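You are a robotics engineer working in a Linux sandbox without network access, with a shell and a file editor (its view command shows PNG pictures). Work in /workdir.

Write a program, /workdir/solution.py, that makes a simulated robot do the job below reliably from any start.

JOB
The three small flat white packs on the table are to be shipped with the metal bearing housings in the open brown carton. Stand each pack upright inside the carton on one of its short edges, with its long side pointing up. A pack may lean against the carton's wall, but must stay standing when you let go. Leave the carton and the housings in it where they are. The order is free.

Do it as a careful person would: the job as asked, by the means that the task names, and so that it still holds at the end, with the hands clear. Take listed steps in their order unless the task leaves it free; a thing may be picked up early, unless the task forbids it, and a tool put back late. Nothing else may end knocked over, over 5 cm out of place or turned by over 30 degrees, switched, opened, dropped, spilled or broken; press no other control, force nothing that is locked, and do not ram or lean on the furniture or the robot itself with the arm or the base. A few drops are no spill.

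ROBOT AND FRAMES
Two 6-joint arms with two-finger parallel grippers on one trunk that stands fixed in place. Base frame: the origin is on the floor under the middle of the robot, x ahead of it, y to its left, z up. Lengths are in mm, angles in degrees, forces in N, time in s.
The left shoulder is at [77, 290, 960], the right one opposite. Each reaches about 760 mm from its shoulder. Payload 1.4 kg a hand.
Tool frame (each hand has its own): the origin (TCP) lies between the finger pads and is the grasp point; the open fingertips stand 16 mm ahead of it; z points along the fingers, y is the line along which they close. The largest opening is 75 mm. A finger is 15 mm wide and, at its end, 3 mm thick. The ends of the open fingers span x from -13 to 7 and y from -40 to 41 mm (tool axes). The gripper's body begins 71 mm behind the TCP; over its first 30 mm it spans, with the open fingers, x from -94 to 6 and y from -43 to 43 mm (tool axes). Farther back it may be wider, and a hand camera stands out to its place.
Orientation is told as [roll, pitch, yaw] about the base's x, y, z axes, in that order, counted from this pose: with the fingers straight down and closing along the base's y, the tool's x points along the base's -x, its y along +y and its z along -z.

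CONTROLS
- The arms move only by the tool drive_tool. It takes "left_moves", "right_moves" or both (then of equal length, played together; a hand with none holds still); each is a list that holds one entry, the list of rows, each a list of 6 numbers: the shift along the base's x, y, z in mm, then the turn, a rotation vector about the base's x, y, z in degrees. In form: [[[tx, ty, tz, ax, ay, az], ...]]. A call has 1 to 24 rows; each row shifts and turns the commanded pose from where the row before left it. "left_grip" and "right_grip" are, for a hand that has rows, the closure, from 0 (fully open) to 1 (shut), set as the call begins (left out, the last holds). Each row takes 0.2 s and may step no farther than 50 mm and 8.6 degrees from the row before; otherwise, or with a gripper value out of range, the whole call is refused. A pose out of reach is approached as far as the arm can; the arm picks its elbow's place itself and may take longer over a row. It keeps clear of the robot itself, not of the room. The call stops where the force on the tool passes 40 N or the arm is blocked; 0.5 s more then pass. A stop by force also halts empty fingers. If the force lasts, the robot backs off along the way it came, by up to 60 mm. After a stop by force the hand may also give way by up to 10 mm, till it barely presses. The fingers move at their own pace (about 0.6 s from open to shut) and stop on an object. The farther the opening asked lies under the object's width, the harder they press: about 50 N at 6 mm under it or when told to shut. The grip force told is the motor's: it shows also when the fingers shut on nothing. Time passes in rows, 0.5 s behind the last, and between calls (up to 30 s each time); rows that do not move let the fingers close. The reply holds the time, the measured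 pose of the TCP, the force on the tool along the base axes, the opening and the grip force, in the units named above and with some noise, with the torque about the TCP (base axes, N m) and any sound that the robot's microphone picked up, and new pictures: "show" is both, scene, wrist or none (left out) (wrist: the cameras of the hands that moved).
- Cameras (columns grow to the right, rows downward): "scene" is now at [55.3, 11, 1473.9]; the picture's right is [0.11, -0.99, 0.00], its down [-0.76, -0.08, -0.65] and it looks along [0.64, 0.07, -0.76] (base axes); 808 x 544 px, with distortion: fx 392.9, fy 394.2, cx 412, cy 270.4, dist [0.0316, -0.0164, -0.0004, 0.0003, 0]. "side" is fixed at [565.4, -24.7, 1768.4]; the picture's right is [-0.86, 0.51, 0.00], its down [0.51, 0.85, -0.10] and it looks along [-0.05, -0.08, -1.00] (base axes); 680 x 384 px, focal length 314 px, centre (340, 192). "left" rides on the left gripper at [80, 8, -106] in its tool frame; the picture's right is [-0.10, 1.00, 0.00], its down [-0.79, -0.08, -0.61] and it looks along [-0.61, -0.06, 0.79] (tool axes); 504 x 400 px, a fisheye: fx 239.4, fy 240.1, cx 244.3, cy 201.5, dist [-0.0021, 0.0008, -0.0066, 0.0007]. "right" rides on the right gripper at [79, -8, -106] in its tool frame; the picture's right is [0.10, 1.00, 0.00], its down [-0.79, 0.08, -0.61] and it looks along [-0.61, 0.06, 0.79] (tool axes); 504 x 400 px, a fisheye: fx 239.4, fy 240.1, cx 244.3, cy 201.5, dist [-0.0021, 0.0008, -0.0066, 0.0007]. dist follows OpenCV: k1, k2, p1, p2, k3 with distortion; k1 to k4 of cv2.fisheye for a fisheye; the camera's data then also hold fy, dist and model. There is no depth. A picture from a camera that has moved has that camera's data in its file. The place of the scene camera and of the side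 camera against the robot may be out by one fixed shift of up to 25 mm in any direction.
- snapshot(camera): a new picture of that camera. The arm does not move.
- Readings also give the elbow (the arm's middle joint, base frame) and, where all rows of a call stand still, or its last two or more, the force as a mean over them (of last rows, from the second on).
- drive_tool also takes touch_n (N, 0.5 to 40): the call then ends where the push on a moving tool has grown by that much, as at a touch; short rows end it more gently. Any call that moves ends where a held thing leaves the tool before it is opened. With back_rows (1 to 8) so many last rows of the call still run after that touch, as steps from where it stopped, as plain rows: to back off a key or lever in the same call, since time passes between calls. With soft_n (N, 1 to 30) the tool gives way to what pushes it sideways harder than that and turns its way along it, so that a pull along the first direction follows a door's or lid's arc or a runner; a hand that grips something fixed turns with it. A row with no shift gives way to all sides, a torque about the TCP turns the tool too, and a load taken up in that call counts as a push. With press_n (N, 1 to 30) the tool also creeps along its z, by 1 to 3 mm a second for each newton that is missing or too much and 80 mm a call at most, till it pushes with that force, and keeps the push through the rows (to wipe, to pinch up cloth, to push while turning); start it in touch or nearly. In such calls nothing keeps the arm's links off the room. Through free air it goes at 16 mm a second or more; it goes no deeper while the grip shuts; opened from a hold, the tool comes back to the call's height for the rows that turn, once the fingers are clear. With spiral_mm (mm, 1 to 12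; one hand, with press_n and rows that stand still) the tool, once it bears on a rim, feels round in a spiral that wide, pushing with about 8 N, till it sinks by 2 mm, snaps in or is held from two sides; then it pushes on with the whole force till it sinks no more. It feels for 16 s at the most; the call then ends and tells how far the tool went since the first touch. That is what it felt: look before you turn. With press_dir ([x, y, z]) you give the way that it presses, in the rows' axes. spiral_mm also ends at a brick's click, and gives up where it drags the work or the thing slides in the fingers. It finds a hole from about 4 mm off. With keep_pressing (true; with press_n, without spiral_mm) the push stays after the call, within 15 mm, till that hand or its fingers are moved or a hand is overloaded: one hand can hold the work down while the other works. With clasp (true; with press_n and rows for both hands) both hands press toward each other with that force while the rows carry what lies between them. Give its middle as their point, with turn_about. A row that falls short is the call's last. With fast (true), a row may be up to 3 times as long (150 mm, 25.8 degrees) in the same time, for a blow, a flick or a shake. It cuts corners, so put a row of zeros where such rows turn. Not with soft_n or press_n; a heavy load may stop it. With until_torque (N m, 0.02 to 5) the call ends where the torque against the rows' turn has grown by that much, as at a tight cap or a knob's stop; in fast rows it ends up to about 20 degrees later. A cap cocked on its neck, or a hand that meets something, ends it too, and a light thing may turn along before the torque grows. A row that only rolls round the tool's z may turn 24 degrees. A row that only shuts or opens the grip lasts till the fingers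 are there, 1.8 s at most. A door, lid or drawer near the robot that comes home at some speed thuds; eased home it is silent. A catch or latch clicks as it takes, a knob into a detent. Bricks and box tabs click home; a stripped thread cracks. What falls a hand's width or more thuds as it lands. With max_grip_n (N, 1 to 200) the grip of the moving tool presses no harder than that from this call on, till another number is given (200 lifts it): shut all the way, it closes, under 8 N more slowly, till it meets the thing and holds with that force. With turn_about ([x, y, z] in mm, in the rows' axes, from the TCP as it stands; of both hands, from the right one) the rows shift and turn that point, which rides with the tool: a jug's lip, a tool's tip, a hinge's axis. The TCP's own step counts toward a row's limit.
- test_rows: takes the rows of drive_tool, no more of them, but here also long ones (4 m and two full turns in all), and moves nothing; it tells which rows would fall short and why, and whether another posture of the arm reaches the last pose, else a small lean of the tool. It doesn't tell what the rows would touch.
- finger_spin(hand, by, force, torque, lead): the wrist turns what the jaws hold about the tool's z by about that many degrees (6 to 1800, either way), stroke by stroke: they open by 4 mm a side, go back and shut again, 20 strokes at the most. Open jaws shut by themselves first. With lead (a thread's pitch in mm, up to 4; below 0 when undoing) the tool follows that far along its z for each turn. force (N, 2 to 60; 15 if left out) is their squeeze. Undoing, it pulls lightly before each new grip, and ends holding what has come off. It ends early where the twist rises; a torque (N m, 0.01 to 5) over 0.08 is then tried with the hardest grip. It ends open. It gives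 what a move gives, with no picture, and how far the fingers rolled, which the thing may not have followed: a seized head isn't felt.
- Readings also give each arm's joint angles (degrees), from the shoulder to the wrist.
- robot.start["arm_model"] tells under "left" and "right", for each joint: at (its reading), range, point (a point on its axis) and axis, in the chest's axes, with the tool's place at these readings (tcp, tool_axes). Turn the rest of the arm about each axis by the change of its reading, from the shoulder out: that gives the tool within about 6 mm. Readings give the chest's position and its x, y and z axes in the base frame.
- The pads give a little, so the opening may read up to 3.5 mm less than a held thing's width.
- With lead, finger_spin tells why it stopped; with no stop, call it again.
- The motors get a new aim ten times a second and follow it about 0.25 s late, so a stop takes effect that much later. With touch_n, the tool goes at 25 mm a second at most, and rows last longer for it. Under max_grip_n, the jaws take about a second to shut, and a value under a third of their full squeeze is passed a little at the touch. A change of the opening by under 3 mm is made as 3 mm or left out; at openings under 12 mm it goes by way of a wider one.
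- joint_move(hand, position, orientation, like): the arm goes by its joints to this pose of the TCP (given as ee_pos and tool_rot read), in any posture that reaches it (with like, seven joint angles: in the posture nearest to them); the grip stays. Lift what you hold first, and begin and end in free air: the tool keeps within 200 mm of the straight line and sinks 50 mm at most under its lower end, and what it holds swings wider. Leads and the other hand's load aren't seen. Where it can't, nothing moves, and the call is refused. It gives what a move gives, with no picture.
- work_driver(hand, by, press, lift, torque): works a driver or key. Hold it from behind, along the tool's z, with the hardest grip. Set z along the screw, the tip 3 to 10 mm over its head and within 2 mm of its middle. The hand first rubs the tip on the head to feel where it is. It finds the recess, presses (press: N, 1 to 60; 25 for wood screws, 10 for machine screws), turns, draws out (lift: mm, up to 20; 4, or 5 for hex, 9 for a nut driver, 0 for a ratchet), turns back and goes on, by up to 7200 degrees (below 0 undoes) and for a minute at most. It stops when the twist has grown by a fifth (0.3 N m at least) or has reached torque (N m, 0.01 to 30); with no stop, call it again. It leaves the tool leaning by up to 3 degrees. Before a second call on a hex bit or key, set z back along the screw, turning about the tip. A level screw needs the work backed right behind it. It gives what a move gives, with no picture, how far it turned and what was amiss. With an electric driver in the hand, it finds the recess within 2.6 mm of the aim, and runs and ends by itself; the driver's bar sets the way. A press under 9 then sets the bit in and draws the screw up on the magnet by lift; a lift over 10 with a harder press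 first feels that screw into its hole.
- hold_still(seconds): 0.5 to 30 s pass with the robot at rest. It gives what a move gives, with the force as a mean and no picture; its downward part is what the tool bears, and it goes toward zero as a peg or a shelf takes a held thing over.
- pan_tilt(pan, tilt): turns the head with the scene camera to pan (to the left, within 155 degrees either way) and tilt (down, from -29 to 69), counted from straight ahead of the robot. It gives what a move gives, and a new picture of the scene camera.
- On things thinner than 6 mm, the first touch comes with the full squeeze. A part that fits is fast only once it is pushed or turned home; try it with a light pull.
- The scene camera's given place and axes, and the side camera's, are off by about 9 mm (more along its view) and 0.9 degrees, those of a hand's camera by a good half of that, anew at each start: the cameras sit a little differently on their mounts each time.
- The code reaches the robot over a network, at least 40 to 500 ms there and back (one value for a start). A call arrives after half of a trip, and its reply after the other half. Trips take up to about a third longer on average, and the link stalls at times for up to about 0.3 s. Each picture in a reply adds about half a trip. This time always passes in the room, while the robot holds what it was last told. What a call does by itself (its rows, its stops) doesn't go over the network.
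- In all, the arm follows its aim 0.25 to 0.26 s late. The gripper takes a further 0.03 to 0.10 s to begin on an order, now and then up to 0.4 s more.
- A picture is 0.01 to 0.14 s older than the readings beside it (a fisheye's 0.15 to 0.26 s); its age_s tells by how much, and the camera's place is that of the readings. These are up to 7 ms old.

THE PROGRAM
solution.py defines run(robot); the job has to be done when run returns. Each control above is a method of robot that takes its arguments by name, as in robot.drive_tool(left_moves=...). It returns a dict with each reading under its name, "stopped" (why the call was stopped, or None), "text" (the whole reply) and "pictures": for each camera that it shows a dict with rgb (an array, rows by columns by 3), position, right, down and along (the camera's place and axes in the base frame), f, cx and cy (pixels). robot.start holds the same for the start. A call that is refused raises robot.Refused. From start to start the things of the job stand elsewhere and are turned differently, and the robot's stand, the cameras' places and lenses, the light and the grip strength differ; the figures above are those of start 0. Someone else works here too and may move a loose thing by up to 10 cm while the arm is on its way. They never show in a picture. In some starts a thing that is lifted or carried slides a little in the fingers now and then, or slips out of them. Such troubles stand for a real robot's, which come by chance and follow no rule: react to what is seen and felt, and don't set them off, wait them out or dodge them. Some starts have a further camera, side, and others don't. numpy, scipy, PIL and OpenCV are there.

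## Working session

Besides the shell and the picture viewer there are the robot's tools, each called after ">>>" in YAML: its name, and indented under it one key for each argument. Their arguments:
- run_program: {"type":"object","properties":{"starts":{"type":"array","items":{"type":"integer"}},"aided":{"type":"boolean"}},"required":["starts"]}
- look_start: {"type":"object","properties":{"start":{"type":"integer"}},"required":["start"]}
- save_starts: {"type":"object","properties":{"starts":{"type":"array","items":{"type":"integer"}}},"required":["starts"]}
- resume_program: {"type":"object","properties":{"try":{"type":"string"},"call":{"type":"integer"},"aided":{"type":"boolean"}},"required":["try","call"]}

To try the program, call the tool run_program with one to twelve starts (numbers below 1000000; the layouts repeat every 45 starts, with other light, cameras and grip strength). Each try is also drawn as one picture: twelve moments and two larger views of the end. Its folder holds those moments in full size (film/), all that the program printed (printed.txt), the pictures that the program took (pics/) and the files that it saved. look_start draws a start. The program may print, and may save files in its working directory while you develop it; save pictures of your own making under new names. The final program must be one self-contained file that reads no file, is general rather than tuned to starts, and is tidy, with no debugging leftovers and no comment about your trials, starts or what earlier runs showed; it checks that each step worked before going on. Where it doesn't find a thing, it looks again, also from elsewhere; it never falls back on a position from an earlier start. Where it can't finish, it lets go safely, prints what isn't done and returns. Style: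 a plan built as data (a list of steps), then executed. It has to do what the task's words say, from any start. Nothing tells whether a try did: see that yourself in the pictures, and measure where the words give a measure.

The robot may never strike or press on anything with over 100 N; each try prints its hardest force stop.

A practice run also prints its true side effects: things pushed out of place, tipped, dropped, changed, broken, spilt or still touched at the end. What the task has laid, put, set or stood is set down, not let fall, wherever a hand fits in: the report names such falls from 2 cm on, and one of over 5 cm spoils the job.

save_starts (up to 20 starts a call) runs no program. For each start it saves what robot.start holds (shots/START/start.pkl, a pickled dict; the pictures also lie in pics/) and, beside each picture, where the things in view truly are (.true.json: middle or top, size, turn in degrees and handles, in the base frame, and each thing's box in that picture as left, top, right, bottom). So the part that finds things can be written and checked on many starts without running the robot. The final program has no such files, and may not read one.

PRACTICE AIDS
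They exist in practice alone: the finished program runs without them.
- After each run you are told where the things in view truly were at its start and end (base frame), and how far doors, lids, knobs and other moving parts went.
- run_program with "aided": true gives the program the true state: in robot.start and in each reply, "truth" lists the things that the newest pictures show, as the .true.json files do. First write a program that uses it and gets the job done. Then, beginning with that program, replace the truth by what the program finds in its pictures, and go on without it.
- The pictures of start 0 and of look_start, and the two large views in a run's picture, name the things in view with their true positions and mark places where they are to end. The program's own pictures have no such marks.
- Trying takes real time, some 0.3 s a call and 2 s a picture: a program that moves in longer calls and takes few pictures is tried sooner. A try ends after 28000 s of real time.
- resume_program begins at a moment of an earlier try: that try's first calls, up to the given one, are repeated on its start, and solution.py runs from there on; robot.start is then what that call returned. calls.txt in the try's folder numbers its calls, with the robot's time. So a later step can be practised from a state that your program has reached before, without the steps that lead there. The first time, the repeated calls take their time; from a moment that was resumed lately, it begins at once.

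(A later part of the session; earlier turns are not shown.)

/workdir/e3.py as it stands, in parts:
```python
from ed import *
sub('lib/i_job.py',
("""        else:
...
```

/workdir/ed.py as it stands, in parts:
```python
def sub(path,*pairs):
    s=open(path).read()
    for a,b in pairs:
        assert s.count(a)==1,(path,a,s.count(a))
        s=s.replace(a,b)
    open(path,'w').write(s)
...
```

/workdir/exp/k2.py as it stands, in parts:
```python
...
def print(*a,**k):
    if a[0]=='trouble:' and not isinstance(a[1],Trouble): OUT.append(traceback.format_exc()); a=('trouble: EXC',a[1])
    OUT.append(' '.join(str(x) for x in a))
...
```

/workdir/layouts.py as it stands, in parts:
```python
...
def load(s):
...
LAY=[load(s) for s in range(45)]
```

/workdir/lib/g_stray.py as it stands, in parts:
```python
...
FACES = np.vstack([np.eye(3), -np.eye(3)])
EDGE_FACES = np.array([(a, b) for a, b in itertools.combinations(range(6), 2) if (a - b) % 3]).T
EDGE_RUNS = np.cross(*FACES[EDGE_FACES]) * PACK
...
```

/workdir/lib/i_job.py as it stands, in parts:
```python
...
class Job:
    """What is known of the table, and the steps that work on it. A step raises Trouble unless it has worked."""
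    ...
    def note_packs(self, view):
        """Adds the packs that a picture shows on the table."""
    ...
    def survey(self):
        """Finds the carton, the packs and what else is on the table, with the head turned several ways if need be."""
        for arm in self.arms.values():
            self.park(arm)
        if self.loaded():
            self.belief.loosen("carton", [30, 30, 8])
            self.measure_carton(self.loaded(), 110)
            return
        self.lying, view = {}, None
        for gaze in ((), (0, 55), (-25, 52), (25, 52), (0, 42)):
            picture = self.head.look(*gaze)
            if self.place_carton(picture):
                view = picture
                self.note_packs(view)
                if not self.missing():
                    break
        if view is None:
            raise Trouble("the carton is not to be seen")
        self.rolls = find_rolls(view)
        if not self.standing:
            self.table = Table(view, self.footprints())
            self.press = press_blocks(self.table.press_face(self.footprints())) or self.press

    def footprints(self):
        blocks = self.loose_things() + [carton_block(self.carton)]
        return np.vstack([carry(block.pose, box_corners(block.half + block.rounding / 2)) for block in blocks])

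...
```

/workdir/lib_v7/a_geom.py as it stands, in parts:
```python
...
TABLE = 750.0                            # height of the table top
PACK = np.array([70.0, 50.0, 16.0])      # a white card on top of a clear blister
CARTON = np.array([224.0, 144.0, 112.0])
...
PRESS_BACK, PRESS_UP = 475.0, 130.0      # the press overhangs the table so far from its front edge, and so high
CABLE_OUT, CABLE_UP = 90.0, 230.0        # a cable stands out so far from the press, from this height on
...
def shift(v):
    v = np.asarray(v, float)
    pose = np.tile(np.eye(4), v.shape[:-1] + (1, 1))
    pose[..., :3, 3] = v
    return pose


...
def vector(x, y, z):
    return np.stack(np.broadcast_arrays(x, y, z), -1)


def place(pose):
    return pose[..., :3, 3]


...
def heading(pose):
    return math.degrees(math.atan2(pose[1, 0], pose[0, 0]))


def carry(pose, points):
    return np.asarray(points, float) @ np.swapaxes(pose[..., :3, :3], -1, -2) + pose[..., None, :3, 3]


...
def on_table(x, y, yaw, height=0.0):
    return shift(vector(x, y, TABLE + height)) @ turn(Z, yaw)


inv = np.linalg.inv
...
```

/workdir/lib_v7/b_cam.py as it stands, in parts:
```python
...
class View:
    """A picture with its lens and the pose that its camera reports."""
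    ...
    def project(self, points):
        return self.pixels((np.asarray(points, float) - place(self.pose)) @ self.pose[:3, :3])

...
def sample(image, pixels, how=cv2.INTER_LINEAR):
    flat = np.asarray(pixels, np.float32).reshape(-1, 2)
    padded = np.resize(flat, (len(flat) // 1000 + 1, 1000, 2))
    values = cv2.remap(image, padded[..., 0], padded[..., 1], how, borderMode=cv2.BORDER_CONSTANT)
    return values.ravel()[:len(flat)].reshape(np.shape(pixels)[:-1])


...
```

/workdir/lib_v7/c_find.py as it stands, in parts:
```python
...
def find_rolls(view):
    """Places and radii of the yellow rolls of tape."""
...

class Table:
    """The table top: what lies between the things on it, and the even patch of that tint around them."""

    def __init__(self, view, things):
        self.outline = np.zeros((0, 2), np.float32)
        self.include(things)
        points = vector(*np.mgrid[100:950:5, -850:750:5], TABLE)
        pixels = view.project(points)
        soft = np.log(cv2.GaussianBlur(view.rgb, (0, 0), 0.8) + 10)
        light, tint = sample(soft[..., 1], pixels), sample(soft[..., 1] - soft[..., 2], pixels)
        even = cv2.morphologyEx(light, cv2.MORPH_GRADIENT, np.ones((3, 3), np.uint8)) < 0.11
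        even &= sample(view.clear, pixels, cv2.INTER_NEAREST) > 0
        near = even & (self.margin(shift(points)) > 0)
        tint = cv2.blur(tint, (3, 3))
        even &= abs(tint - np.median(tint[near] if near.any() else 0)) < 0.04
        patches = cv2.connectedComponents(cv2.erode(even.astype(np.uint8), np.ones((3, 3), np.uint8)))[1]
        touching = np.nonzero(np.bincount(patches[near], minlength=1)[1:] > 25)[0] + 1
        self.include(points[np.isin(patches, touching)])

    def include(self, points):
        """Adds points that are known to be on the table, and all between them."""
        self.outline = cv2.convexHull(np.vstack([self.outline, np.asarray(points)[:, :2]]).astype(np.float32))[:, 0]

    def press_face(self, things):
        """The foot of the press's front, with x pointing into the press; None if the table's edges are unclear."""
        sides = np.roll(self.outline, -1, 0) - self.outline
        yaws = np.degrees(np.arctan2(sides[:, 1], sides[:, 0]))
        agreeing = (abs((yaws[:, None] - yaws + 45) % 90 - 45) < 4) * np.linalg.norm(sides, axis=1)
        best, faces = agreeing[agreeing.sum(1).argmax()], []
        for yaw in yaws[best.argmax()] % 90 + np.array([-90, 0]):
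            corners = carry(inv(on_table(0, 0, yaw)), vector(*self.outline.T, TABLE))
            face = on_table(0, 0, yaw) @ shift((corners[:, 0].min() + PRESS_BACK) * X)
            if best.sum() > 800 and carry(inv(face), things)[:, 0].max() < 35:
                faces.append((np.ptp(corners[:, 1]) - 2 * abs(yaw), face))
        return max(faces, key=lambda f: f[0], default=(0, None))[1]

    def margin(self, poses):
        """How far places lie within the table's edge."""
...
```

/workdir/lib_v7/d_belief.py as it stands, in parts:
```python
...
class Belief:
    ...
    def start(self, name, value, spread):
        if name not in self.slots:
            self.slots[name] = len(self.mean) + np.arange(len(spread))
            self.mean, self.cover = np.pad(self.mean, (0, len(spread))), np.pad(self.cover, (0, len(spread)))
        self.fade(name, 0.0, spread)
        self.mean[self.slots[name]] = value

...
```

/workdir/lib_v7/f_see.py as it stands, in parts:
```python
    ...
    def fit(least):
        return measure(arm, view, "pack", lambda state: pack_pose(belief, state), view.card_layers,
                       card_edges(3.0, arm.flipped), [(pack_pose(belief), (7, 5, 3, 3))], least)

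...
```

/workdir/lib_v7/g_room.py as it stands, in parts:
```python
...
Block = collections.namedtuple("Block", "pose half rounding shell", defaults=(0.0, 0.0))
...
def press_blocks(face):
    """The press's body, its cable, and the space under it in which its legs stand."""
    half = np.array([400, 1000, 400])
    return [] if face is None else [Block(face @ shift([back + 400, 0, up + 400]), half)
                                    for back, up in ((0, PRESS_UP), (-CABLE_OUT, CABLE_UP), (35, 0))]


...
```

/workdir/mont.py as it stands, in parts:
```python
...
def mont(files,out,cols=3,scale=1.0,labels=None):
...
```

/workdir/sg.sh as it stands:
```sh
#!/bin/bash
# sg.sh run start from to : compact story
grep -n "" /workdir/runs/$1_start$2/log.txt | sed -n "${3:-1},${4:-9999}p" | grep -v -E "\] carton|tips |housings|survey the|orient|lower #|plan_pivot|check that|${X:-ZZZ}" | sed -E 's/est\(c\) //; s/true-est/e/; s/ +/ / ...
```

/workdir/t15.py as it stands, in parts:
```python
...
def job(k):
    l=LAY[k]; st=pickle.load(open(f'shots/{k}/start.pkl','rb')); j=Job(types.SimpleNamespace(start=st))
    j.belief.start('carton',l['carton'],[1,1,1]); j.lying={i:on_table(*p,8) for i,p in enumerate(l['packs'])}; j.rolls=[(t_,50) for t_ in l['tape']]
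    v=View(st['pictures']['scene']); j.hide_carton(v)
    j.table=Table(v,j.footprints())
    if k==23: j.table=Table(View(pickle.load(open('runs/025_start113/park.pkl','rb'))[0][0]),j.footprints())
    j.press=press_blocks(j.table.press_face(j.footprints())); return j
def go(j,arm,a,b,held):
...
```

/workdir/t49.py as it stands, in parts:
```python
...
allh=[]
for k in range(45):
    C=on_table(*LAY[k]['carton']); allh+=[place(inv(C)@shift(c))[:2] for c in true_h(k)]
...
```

View /workdir/v/a.png

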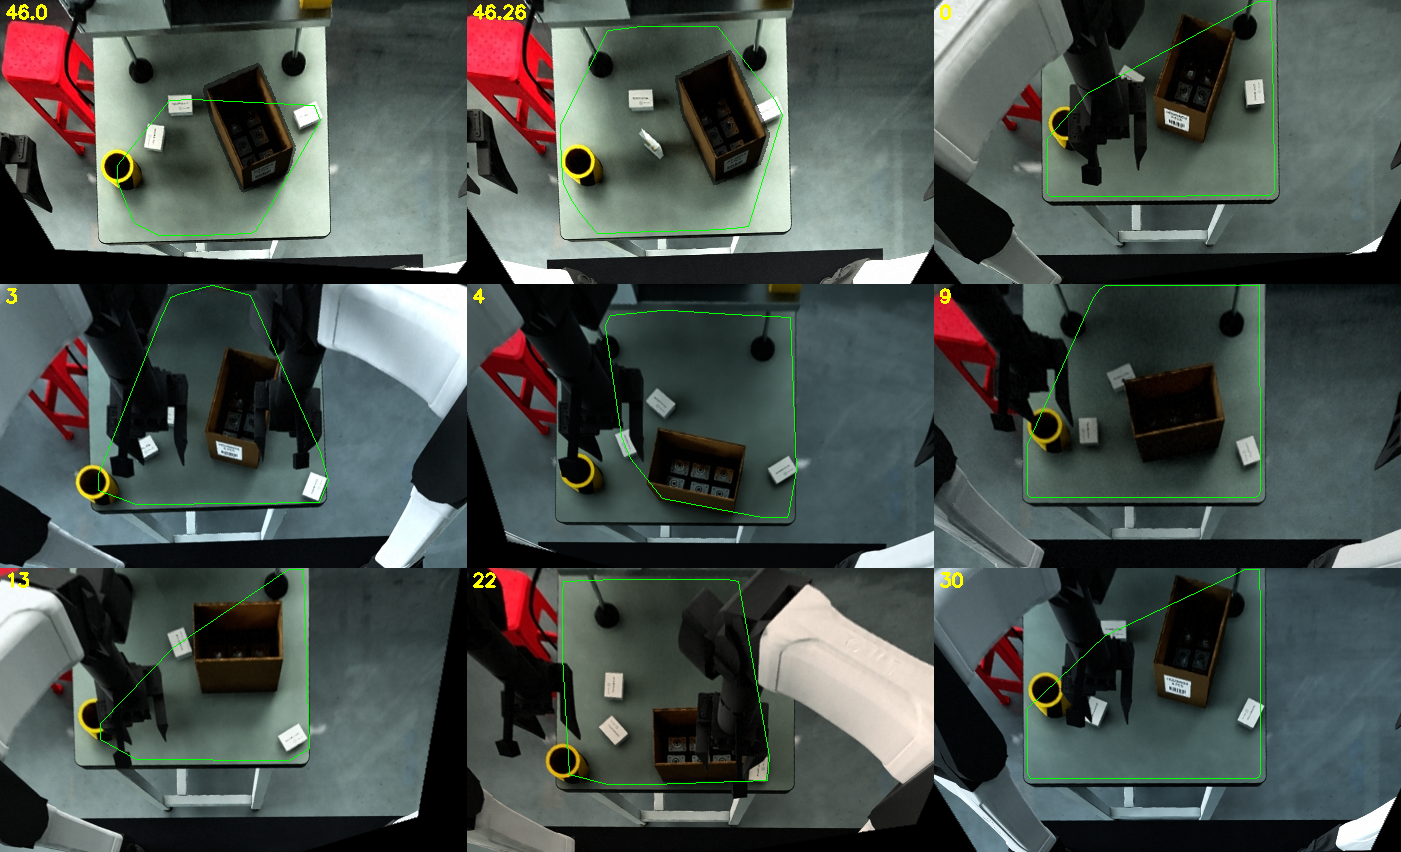

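```bash
cd /workdir && cat > e5.py <<'E'
from ed import *
s=open('lib/c_find.py').read(); s=s[:s.index('class Table:')]+'''class Table:
    """The table top, found by the three straight edges that run round the things on it."""

    def __init__(self, view, things):
        _, self.front, self.width = max((self.edges(view, things, yaw) for yaw in range(-12, 13)), key=lambda fit: fit[0])

    @staticmethod
    def edges(view, things, yaw):
        """For a table at this heading: how well its edges show, the middle of its front edge, and its width."""
        frame, xs, ys = on_table(0, 0, yaw), np.arange(100, 860, 3), np.arange(-750, 751, 3)
        pixels = view.project(carry(frame, vector(xs[:, None], ys, 0)))
        low, high = np.percentile(carry(inv(frame), things), (0, 100), axis=0)
        top = np.log(np.stack([sample(layer, pixels) for layer in np.moveaxis(view.rgb, -1, 0)], -1) + 10)
        clear = cv2.erode(sample(view.clear, pixels, cv2.INTER_NEAREST), np.ones((7, 7), np.uint8))
        change = np.gradient(cv2.blur(top, (2, 15)), axis=1)
        sides = np.tanh(15 * (abs(change[..., 1]) + 3 * abs(change[..., 1] - change[..., 2]))) * clear
        sides = sides[(xs > low[0] - 30) & (xs < low[0] + 400)].mean(0)
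        right, left = ys[:, None], ys
        pairs = (sides[:, None] + sides) * (abs(left - right - TABLE_WIDTH) < 35) * (right < low[1] + 35) * (left > high[1] - 35)
        right, left = ys[list(np.unravel_index(pairs.argmax(), pairs.shape))]
        rise = np.tanh(12 * np.gradient(cv2.blur(top[..., 1], (15, 2)), axis=0)) * clear
        rise = rise[:, (ys >= right) & (ys <= left)].mean(1) * (xs < low[0] + 35)
        first = np.nonzero(rise >= 0.6 * rise.max())[0][-1]
        return pairs.max() + rise[first - 2:first + 1].sum() / 3, frame @ shift([xs[first], (left + right) / 2, 0]), left - right

    def margin(self, poses):
        """How far places lie within the table's edge."""
        ahead, aside, _ = np.moveaxis(place(inv(self.front) @ poses), -1, 0)
        return np.minimum(ahead, self.width / 2 - abs(aside) - 5)
'''
open('lib/c_find.py','w').write(s)
sub('lib/a_geom.py',("PACK = np.array([70","TABLE_WIDTH = 700.0\nPACK = np.array([70"))
sub('lib/i_job.py',("""            self.press = press_blocks(self.table.press_face(self.footprints())) or self.press
""","""            self.press = press_blocks(self.table.front @ shift(PRESS_BACK * X))
"""))
sub('lib/g_room.py',("""    return [] if face is None else [Block(face @ shift([back + 400, 0, up + 400]), half)
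                                    for back, up in ((0, PRESS_UP), (-CABLE_OUT, CABLE_UP), (35, 0))]""",
"""    return [Block(face @ shift([back + 400, 0, up + 400]), half)
            for back, up in ((0, PRESS_UP), (-CABLE_OUT, CABLE_UP), (35, 0))]"""))
sub('t15.py',("j.press=press_blocks(j.table.press_face(j.footprints()))","j.press=press_blocks(j.table.front@shift(PRESS_BACK*X))"))
E
python e5.py; cat > t72.py <<'E'
from t15 import *
ims=[];lab=[];R={}
def top(v,j,name):
    P=vector(*np.mgrid[950:100:-5,650:-550:-5],TABLE); uv=v.project(P)
    im=np.stack([sample(v.rgb[...,c],uv) for c in (2,1,0)],-1).astype(np.uint8); w=j.table.width/2
    o=carry(j.table.front,[(600,w,0),(0,w,0),(0,-w,0),(600,-w,0)]); o=np.c_[(650-o[:,1])/5,(950-o[:,0])/5].round().astype(np.int32); cv2.polylines(im,[o],False,(0,255,0),1)
    ims.append(im); lab.append(name)
for d in sorted(glob.glob('runs/0[23]*/log.pkl')):
    L=pickle.load(open(d,'rb')); s=int(d.split('start')[1].split('/')[0]); S=[l for l in L if 'hand' not in l and l.get('carton') is not None]
    for l in S[:2]:
        j=Job(types.SimpleNamespace(start=pickle.load(open('shots/1/start.pkl','rb')))); C=l['carton']; j.belief.start('carton',[*place(C)[:2],heading(C)],[1,1,1]); v=View(l['pic']); v.pose=l['cam']; j.note_packs(v); j.rolls=find_rolls(v)
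        t=time.time(); j.table=Table(v,j.footprints()); t=time.time()-t; e=place(j.table.front)-place(C)+[*LAY[s%45]['carton'][:2],0]
        R.setdefault(s%45,[]).append(f"{e[0]:.0f},{e[1]:.0f},{heading(j.table.front):.0f},{j.table.width}")
    top(v,j,str(s))
for k in sorted(R): print(k,' | '.join(R[k][:4]))
print(t); mont(ims[-48:],'v/a.png',6,1,lab[-48:])
E
OMP_NUM_THREADS=1 python t72.py
```

```text
0 347,69,-1,711 | 348,67,0,705 | 346,69,0,708 | 348,68,0,705
1 254,95,0,696 | 252,111,-1,699 | 247,100,2,696 | 246,94,3,699
2 247,68,0,705 | 252,71,-1,699 | 249,63,0,696
3 295,118,0,705
4 246,117,0,708 | 248,119,-1,711
5 298,110,1,699 | 300,114,0,696
6 348,116,0,705 | 345,111,1,705 | 348,116,0,705
7 298,125,-1,720 | 296,117,0,717
8 297,70,-1,708 | 298,71,-1,708
9 299,122,-2,705 | 299,120,-1,705 | 299,116,0,702 | 298,113,1,702
10 252,112,0,693 | 253,111,0,693
11 349,102,1,693 | 350,101,1,693 | 350,101,1,693 | 347,103,1,693
12 348,106,1,699
13 346,163,0,708 | 350,170,-1,711
16 350,58,0,699 | 350,58,0,699 | 349,57,0,702 | 350,59,0,702
17 197,54,1,702 | 250,56,0,699
22 297,119,0,705 | 297,120,0,708 | 296,114,1,711 | 297,117,0,711
23 194,-331,-1,696 | 187,-383,1,666 | 186,-381,1,666 | 189,-369,0,675
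24 300,118,-1,708 | 303,123,-2,711 | 304,125,-3,711 | 298,116,1,714
25 249,116,0,705 | 246,113,1,708
26 346,103,2,696 | 345,102,2,696
28 247,115,0,708 | 246,117,1,711 | 246,115,0,711
30 296,106,1,699 | 295,107,1,696 | 299,119,-1,708 | 297,113,0,708
31 349,110,0,705 | 355,116,-1,702 | 352,113,0,705 | 355,119,-1,705
32 347,115,0,702 | 347,118,-1,702
33 296,115,0,702 | 297,116,0,702
37 250,120,-1,702 | 248,124,-1,708 | 248,119,0,705
38 301,112,0,696 | 303,119,-1,696
39 347,117,0,708 | 346,119,0,705
42 382,129,0,729
43 298,169,0,705 | 297,164,1,705
0.26549577713012695
```

View /workdir/v/a.png

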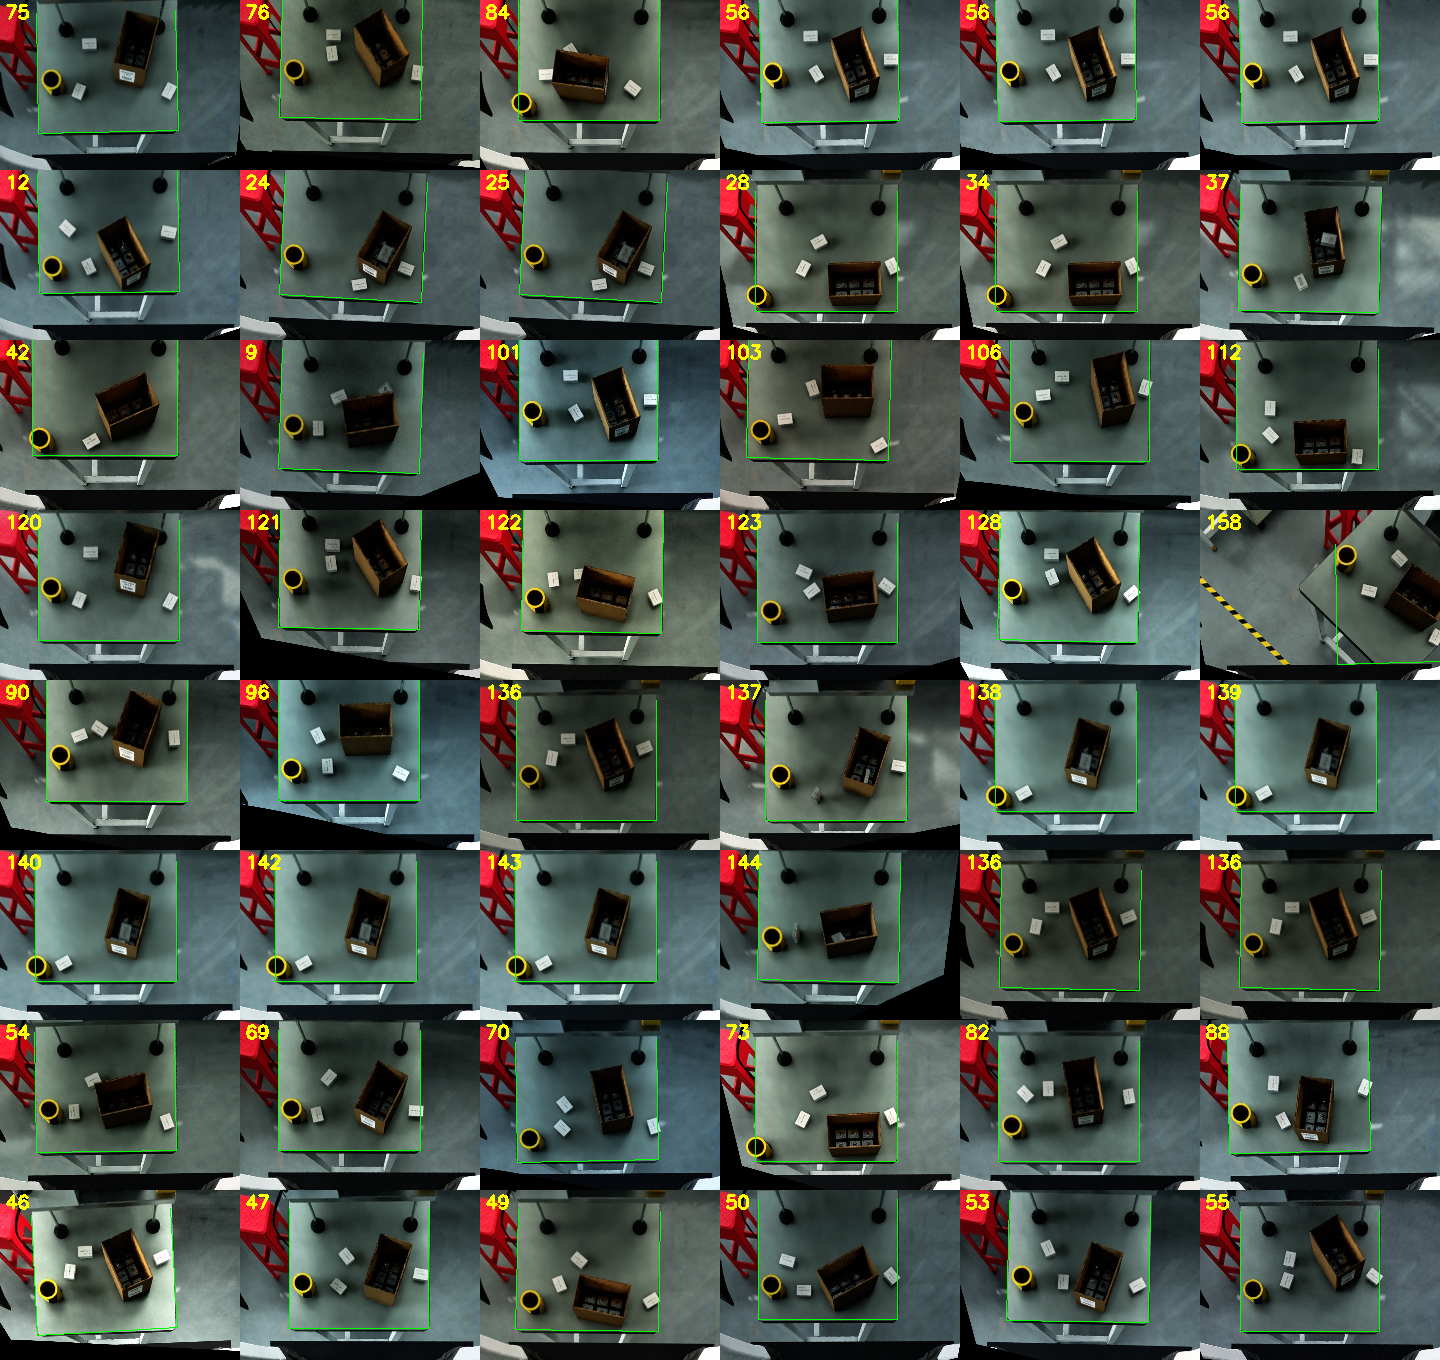

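```bash
cd /workdir && sed -i 's/for yaw in range(-12, 13))/for yaw in range(-60, 61))/' lib/c_find.py && sed -i 's/    for l in S\[:2\]:/    if sys.argv[1:] and str(s%45) not in sys.argv[1:]: continue\n    for l in S[:2]:/; s/^    top(v,j,str(s))/        top(v,j,str(s))/; s/range(6),//' t72.py && OMP_NUM_THREADS=1 python t72.py 17 23 42 && sed -i 's/for k in range(45):/XX/' t72.py && cat > t73.py <<'E'
from t15 import *
print(' '.join(f"{k}:{place(j.table.front)[0]:.0f},{place(j.table.front)[1]:.0f},{heading(j.table.front):.0f},{j.table.width}" for k in range(45) for j in [job(k)]))
E
OMP_NUM_THREADS=1 python t73.py
```

```text
17 197,54,1,702 | 250,56,0,699
23 337,-86,-46,705 | 327,-92,-45,708 | 325,-92,-45,711 | 327,-94,-45,711
42 382,129,0,729
1.486750841140747
0:354,71,1,705 1:263,98,1,708 2:257,60,-1,711 3:288,124,2,708 4:241,129,0,714 5:298,106,0,705 6:346,126,0,720 7:316,112,0,729 8:282,56,1,708 9:301,122,0,723 10:259,124,0,717 11:373,129,0,720 12:353,120,1,702 13:367,178,0,705 14:260,69,-1,717 15:352,171,0,720 16:356,51,-1,732 17:202,66,0,732 18:256,122,0,705 19:247,69,0,720 20:285,41,1,666 21:301,177,0,696 22:292,126,0,720 23:356,-92,-46,720 24:300,104,-1,699 25:247,117,0,714 26:341,111,1,708 27:358,94,0,723 28:250,114,0,720 29:238,171,0,726 30:310,122,0,723 31:342,84,-1,666 32:343,124,0,699 33:307,124,0,711 34:299,106,1,723 35:303,70,1,729 36:353,81,-1,726 37:234,122,-1,714 38:285,120,-1,705 39:343,142,0,717 40:256,116,0,705 41:364,166,0,729 42:373,128,0,729 43:280,150,1,699 44:180,110,2,693<string>:179: RuntimeWarning: Mean of empty slice.
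numpy/_core/_methods.py:136: RuntimeWarning: invalid value encountered in divide
  ret = um.true_divide(
<string>:179: RuntimeWarning: Mean of empty slice.
numpy/_core/_methods.py:136: RuntimeWarning: invalid value encountered in divide
  ret = um.true_divide(
```

View /workdir/v/a.png

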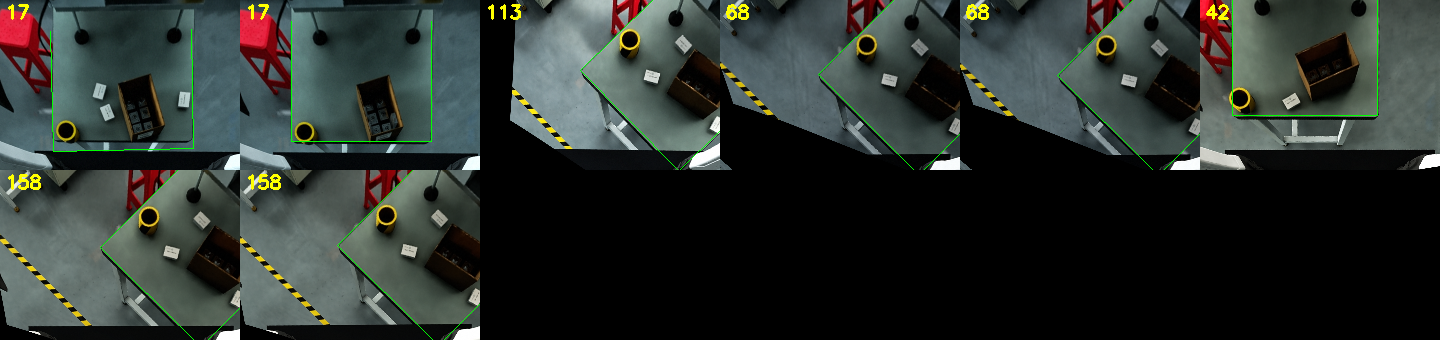

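```bash
cd /workdir && cat > e6.py <<'E'
from ed import *
sub('lib/c_find.py',("np.arange(100, 860, 3)","np.arange(205, 860, 3)"),
("sides = sides[(xs > low[0] - 30) & (xs < low[0] + 400)].mean(0)","sides = 3 / 430 * sides[(xs > low[0] - 30) & (xs < low[0] + 400)].sum(0)"),
("""        rise = rise[:, (ys >= right) & (ys <= left)].mean(1) * (xs < low[0] + 35)
        first = np.nonzero(rise >= 0.6 * rise.max())[0][-1]
        return pairs.max() + rise[first - 2:first + 1].sum() / 3, frame @ shift([xs[first], (left + right) / 2, 0]), left - right
""","""        between = (ys >= right) & (ys <= left)
        rise = np.maximum(rise @ between, 0) / np.maximum(clear @ (1.0 * between), 100) * (xs < low[0] + 50)
        front = xs[rise >= 0.6 * rise.max()][-1]
        return pairs.max() + rise.max(), frame @ shift([front, (left + right) / 2, 0]), left - right
"""))
E
python e6.py; OMP_NUM_THREADS=1 python t73.py & OMP_NUM_THREADS=1 python t72.py 17 23 42 4 22 28 39 3 1 > v/o1.txt; wait; cat v/o1.txt
```

```text
0:355,75,0,702 1:263,98,1,708 2:257,60,-1,711 3:288,124,2,708 4:241,129,0,714 5:298,106,0,705 6:346,126,0,720 7:316,112,0,729 8:282,56,1,708 9:301,122,0,723 10:259,124,0,717 11:373,129,0,720 12:353,120,1,702 13:367,178,0,705 14:260,69,-1,717 15:352,171,0,720 16:356,51,-1,732 17:257,68,-1,732 18:256,122,0,705 19:247,69,0,720 20:285,41,1,666 21:301,177,0,696 22:291,130,-1,720 23:356,-92,-46,720 24:300,104,-1,699 25:247,117,0,714 26:343,104,0,693 27:359,90,1,720 28:250,114,0,720 29:238,171,0,726 30:310,122,0,723 31:340,78,0,666 32:343,124,0,699 33:307,124,0,711 34:299,106,1,723 35:303,70,1,729 36:355,80,0,723 37:234,122,-1,714 38:283,114,0,702 39:343,142,0,717 40:256,116,0,705 41:364,166,0,729 42:373,128,0,729 43:280,150,1,699 44:347,120,1,696
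1 254,95,0,696 | 252,111,-1,699 | 247,100,2,696 | 245,100,2,696
3 295,118,0,705
4 249,117,0,708 | 248,119,-1,711
17 252,58,0,699 | 250,56,0,699
22 297,119,0,705 | 297,120,0,708 | 296,114,1,711 | 297,117,0,711
23 337,-86,-46,705 | 327,-92,-45,708 | 325,-92,-45,711 | 327,-94,-45,711
28 247,115,0,708 | 246,117,1,711 | 246,115,0,711
39 347,117,0,708 | 345,122,-1,705
42 382,129,0,729
1.2385411262512207
```

```bash
cd /workdir && n=$(grep -n "Q over" runs/036_start47/log.txt | cut -d: -f1); X="\] pack" W=110 ./sg.sh 036 47 $n 999 | grep -v "fishing .* None" | head -60; echo; n=$(grep -n "Q gap" runs/036_start55/log.txt | cut -d: -f1); X="\] pack|draw pack nearer|plan_drag" W=110 ./sg.sh 036 55 $n 999 | head -64
```

```text
172:trouble: Q over
177: stray 8 n4 tilt 82 up 90 [96 -3 48] e [-0 0 -0] tilt 78
181: stray 9 n4 tilt 80 up 90 [96 -3 48 ] e [-0 0 0 ] tilt 78
193: nudge left [-28 9 0 ] cost=8 yaw=255 tilt=36 lean=30 ahead=-2 aside=0
194: nudge right [-28 9 0 ] cost=3 yaw=75 tilt=12 lean=-20 ahead=-2 aside=0
195:#338 draw fallen pack into open right
196: nudge #341 n0 off [0 -1 -0] F [-0 -0 2] w 0
201: stray 9 n4 tilt 83 up 89 [5 56 46] e [0 0 0] tilt 79
205: stray 8 n4 tilt 87 up 89 [6 56 46] e [-0 0 0] tilt 79
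208: nudge left [-9 -28 0 ] cost=4 yaw=240 tilt=-8 lean=20 ahead=-2 aside=0
209: nudge right [-9 -28 0 ] cost=1 yaw=330 tilt=0 lean=20 ahead=-6 aside=0
210:#360 draw fallen pack into open right
211: nudge #365 n2 off [-1 0 -0] F [-0 -0 -1] w 0
216: stray 9 n4 tilt 80 up 88 [2 55 46] e [0 0 0] tilt 78
220: stray 9 n4 tilt 81 up 89 [3 55 45] e [-1 -0 1] tilt 78
223: nudge left [-10 -28 0 ] cost=5 yaw=240 tilt=-8 lean=20 ahead=2 aside=0
224: nudge right [-10 -28 0 ] cost=3 yaw=330 tilt=0 lean=20 ahead=-2 aside=0
225:#383 draw fallen pack into open right
226: nudge #388 n2 off [-0 0 -1 ] F [0 0 0] w 0
231: stray 15 n4 tilt 6 up 85 [-1 28 39] e [0 0 -1] tilt 180
235: stray 15 n4 tilt 3 up 88 [-0 30 37] e [-0 -1 0] tilt 180
238: standing 1.00 [1 -25 6] [24 -57 38 ] e [0 2 0 ] tilt 90
243: stray 12 n4 tilt 6 up 85 [-1 28 39] e [0 0 -1] tilt 180
247: stray 14 n4 tilt 7 up 90 [-2 27 37] e [1 2 0] tilt 180
257: fishing left cost=16 face=0 end=0 tilt=24 lean=14 twist=0 along=-23 opening=64
258: fishing right cost=6 face=0 end=0 tilt=8 lean=14 twist=0 along=-23 opening=64
259:#430 pick up fallen pack right
260: fishing right cost=6 face=0 end=0 tilt=8 lean=14 twist=0 along=-23 opening=64
262: stray 14 n5 tilt 3 up 87 [-2 28 39] e [1 1 -1] tilt 180
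263: fishing right cost=10 face=0 end=0 tilt=8 lean=14 twist=0 along=-11 opening=64
264: fish #438 n3 off [1 0 2] F [3 2 0] w 64
265: fish #440 n1 off [0 -0 -1 ] F [1 0 0] w 64
266: fish #444 n3 off [1 -1 -0] F [1 0 -0] w 64
267:#446 lay pack down for left hand right left 3
268: plan_handover cost=1 pack=[340 90 758]
269: lay_down #452 n3 off [1 1 6] F [-0 -2 8] w 51.7
270:#454 grip pack left 3
274:#465 turn pack upright left -9
277: pivot #473 n3 off [-2 3 -4] F [3 -3 1] w 49.8
279:#477 stand pack in carton left cost=1 wall=3 along=-36 tip=6 lean=6
290: standing 1.00 [3 -39 3] [-36 57 38] e [-2 0 0 ] tilt 90
293: standing 1.00 [1 -25 6 ] [25 -57 38 ] e [-0 2 0 ] tilt 90
294:not done: 1 of 3 packs could not be seen standing upright in carton
295:done ['[25 -55 38] 90', '[82 -3 49] 108', '[-39 58 38] 90']

35:trouble: Q gap
40: stray 3 n4 tilt 88 up 87 [47 60 30] e [1 0 -2] tilt 90
44: stray 5 n4 tilt 88 up 87 [47 59 28] e [0 1 -0] tilt 90
47: fishing left None
48: fishing right None
49: nudge left [14 -26 -0 ] None
50: nudge right [14 -26 -0 ] cost=7 yaw=300 tilt=-4 lean=30 ahead=-2 aside=0
51:#90 draw fallen pack into open right
52: nudge #94 n1 off [-1 -0 -1] F [-5 -3 1] w 0
57: stray 9 n4 tilt 66 up 87 [51 51 31] e [1 -0 -2] tilt 114
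61: stray 11 n4 tilt 66 up 87 [52 52 30] e [0 -1 -1] tilt 114
62: fishing left None
63: fishing right cost=16 face=270 end=0 tilt=48 lean=0 twist=0 along=0 opening=34
64:#115 pick up fallen pack right
65: fishing right cost=16 face=270 end=0 tilt=48 lean=0 twist=0 along=0 opening=34
67: stray 8 n5 tilt 66 up 87 [52 52 30] e [0 -1 -1] tilt 114
68: fishing right cost=17 face=270 end=180 tilt=48 lean=0 twist=0 along=0 opening=34
69: fish #121 n1 off [-0 -0 0] F [-5 -4 0] w 33.5
70: fish #125 n3 off [0 1 27] F [-0 -3 10] w 33.5
71:trouble: right hand does not get down to fallen pack
76: stray 6 n4 tilt 71 up 90 [54 49 29 ] e [-1 1 0 ] tilt 114
80: stray 7 n4 tilt 70 up 86 [52 49 31] e [0 1 -2] tilt 114
85: stray 9 n4 tilt 65 up 87 [51 51 32] e [1 -0 -3] tilt 114
89: stray 11 n4 tilt 66 up 87 [53 52 30] e [-0 -1 -1] tilt 114
92: fishing left None
93: fishing right cost=23 face=270 end=0 tilt=48 lean=-14 twist=12 along=11 opening=34
94: nudge left [14 -26 -0 ] None
95: nudge right [14 -26 -0 ] cost=4 yaw=285 tilt=-4 lean=30 ahead=-6 aside=0
96:#164 draw fallen pack into open right
97: nudge #171 n3 off [-1 -0 -3] F [4 2 -1] w 0
102: stray 8 n4 tilt 62 up 83 [57 49 33] e [3 -1 -4] tilt 121
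106: stray 10 n4 tilt 58 up 88 [58 50 31] e [2 -2 -2] tilt 121
107: fishing left None
108: fishing right None
109: nudge left [14 -26 -0 ] cost=15 yaw=300 tilt=28 lean=30 ahead=6 aside=-15
110: nudge right [14 -26 -0 ] cost=5 yaw=300 tilt=12 lean=30 ahead=-6 aside=-15
111:#191 draw fallen pack into open right
112: nudge #197 n3 off [-0 -1 -1 ] F [6 4 -1] w 0
117: stray 7 n4 tilt 44 up 85 [63 46 30] e [0 -1 -3] tilt 133
121: stray 8 n4 tilt 46 up 86 [59 46 33] e [4 -0 -6] tilt 133
122: fishing left None
123: fishing right None
124: nudge left [14 -26 -0 ] cost=10 yaw=300 tilt=32 lean=30 ahead=2 aside=0
125: nudge right [14 -26 -0 ] cost=6 yaw=300 tilt=16 lean=30 ahead=-6 aside=-15
126:#218 draw fallen pack into open right
127: nudge #226 n3 off [-1 -1 -3] F [0 0 -2] w 0
132: stray 5 n4 tilt 38 up 87 [55 44 29] e [2 -0 -4] tilt 141
136: stray 7 n4 tilt 39 up 90 [55 45 29] e [2 -1 -4] tilt 141
137:#246 grip pack right 1
141:#260 turn pack upright right -7
145:#271 stand pack in carton right cost=1 wall=1 along=24 tip=-12 lean=4
156: standing 1.00 [1 32 6] [-24 -57 38] e [-8 1 0 ] tilt 90
157:#294 draw pack nearer right 0
161:#310 grip pack right 0
163: grip #318 n3 off [-2 -3 -5] F [-4 -6 0] w 65.8
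166:#324 turn pack upright right -9
170:#338 stand pack in carton right cost=1 wall=3 along=-24 tip=12 lean=6
171:trouble: Q drop stand [-116 156 38]
172:trouble: Q stand
177: stray 3 n4 tilt 1 up 89 [57 46 35] e [0 -2 -10] tilt 142
181: stray 2 n4 tilt 53 up 86 [51 46 31] e [7 -2 -6] tilt 142
192: stray 7 n2 tilt 87 up 4 [-115 158 36] e [0 0 -1] tilt 90
196: stray 7 n4 tilt 88 up 2 [-116 159 33] e [0 -0 1] tilt 90
197: fishing left cost=0 face=0 end=0 tilt=80 lean=0 twist=0 along=-23 opening=72
```

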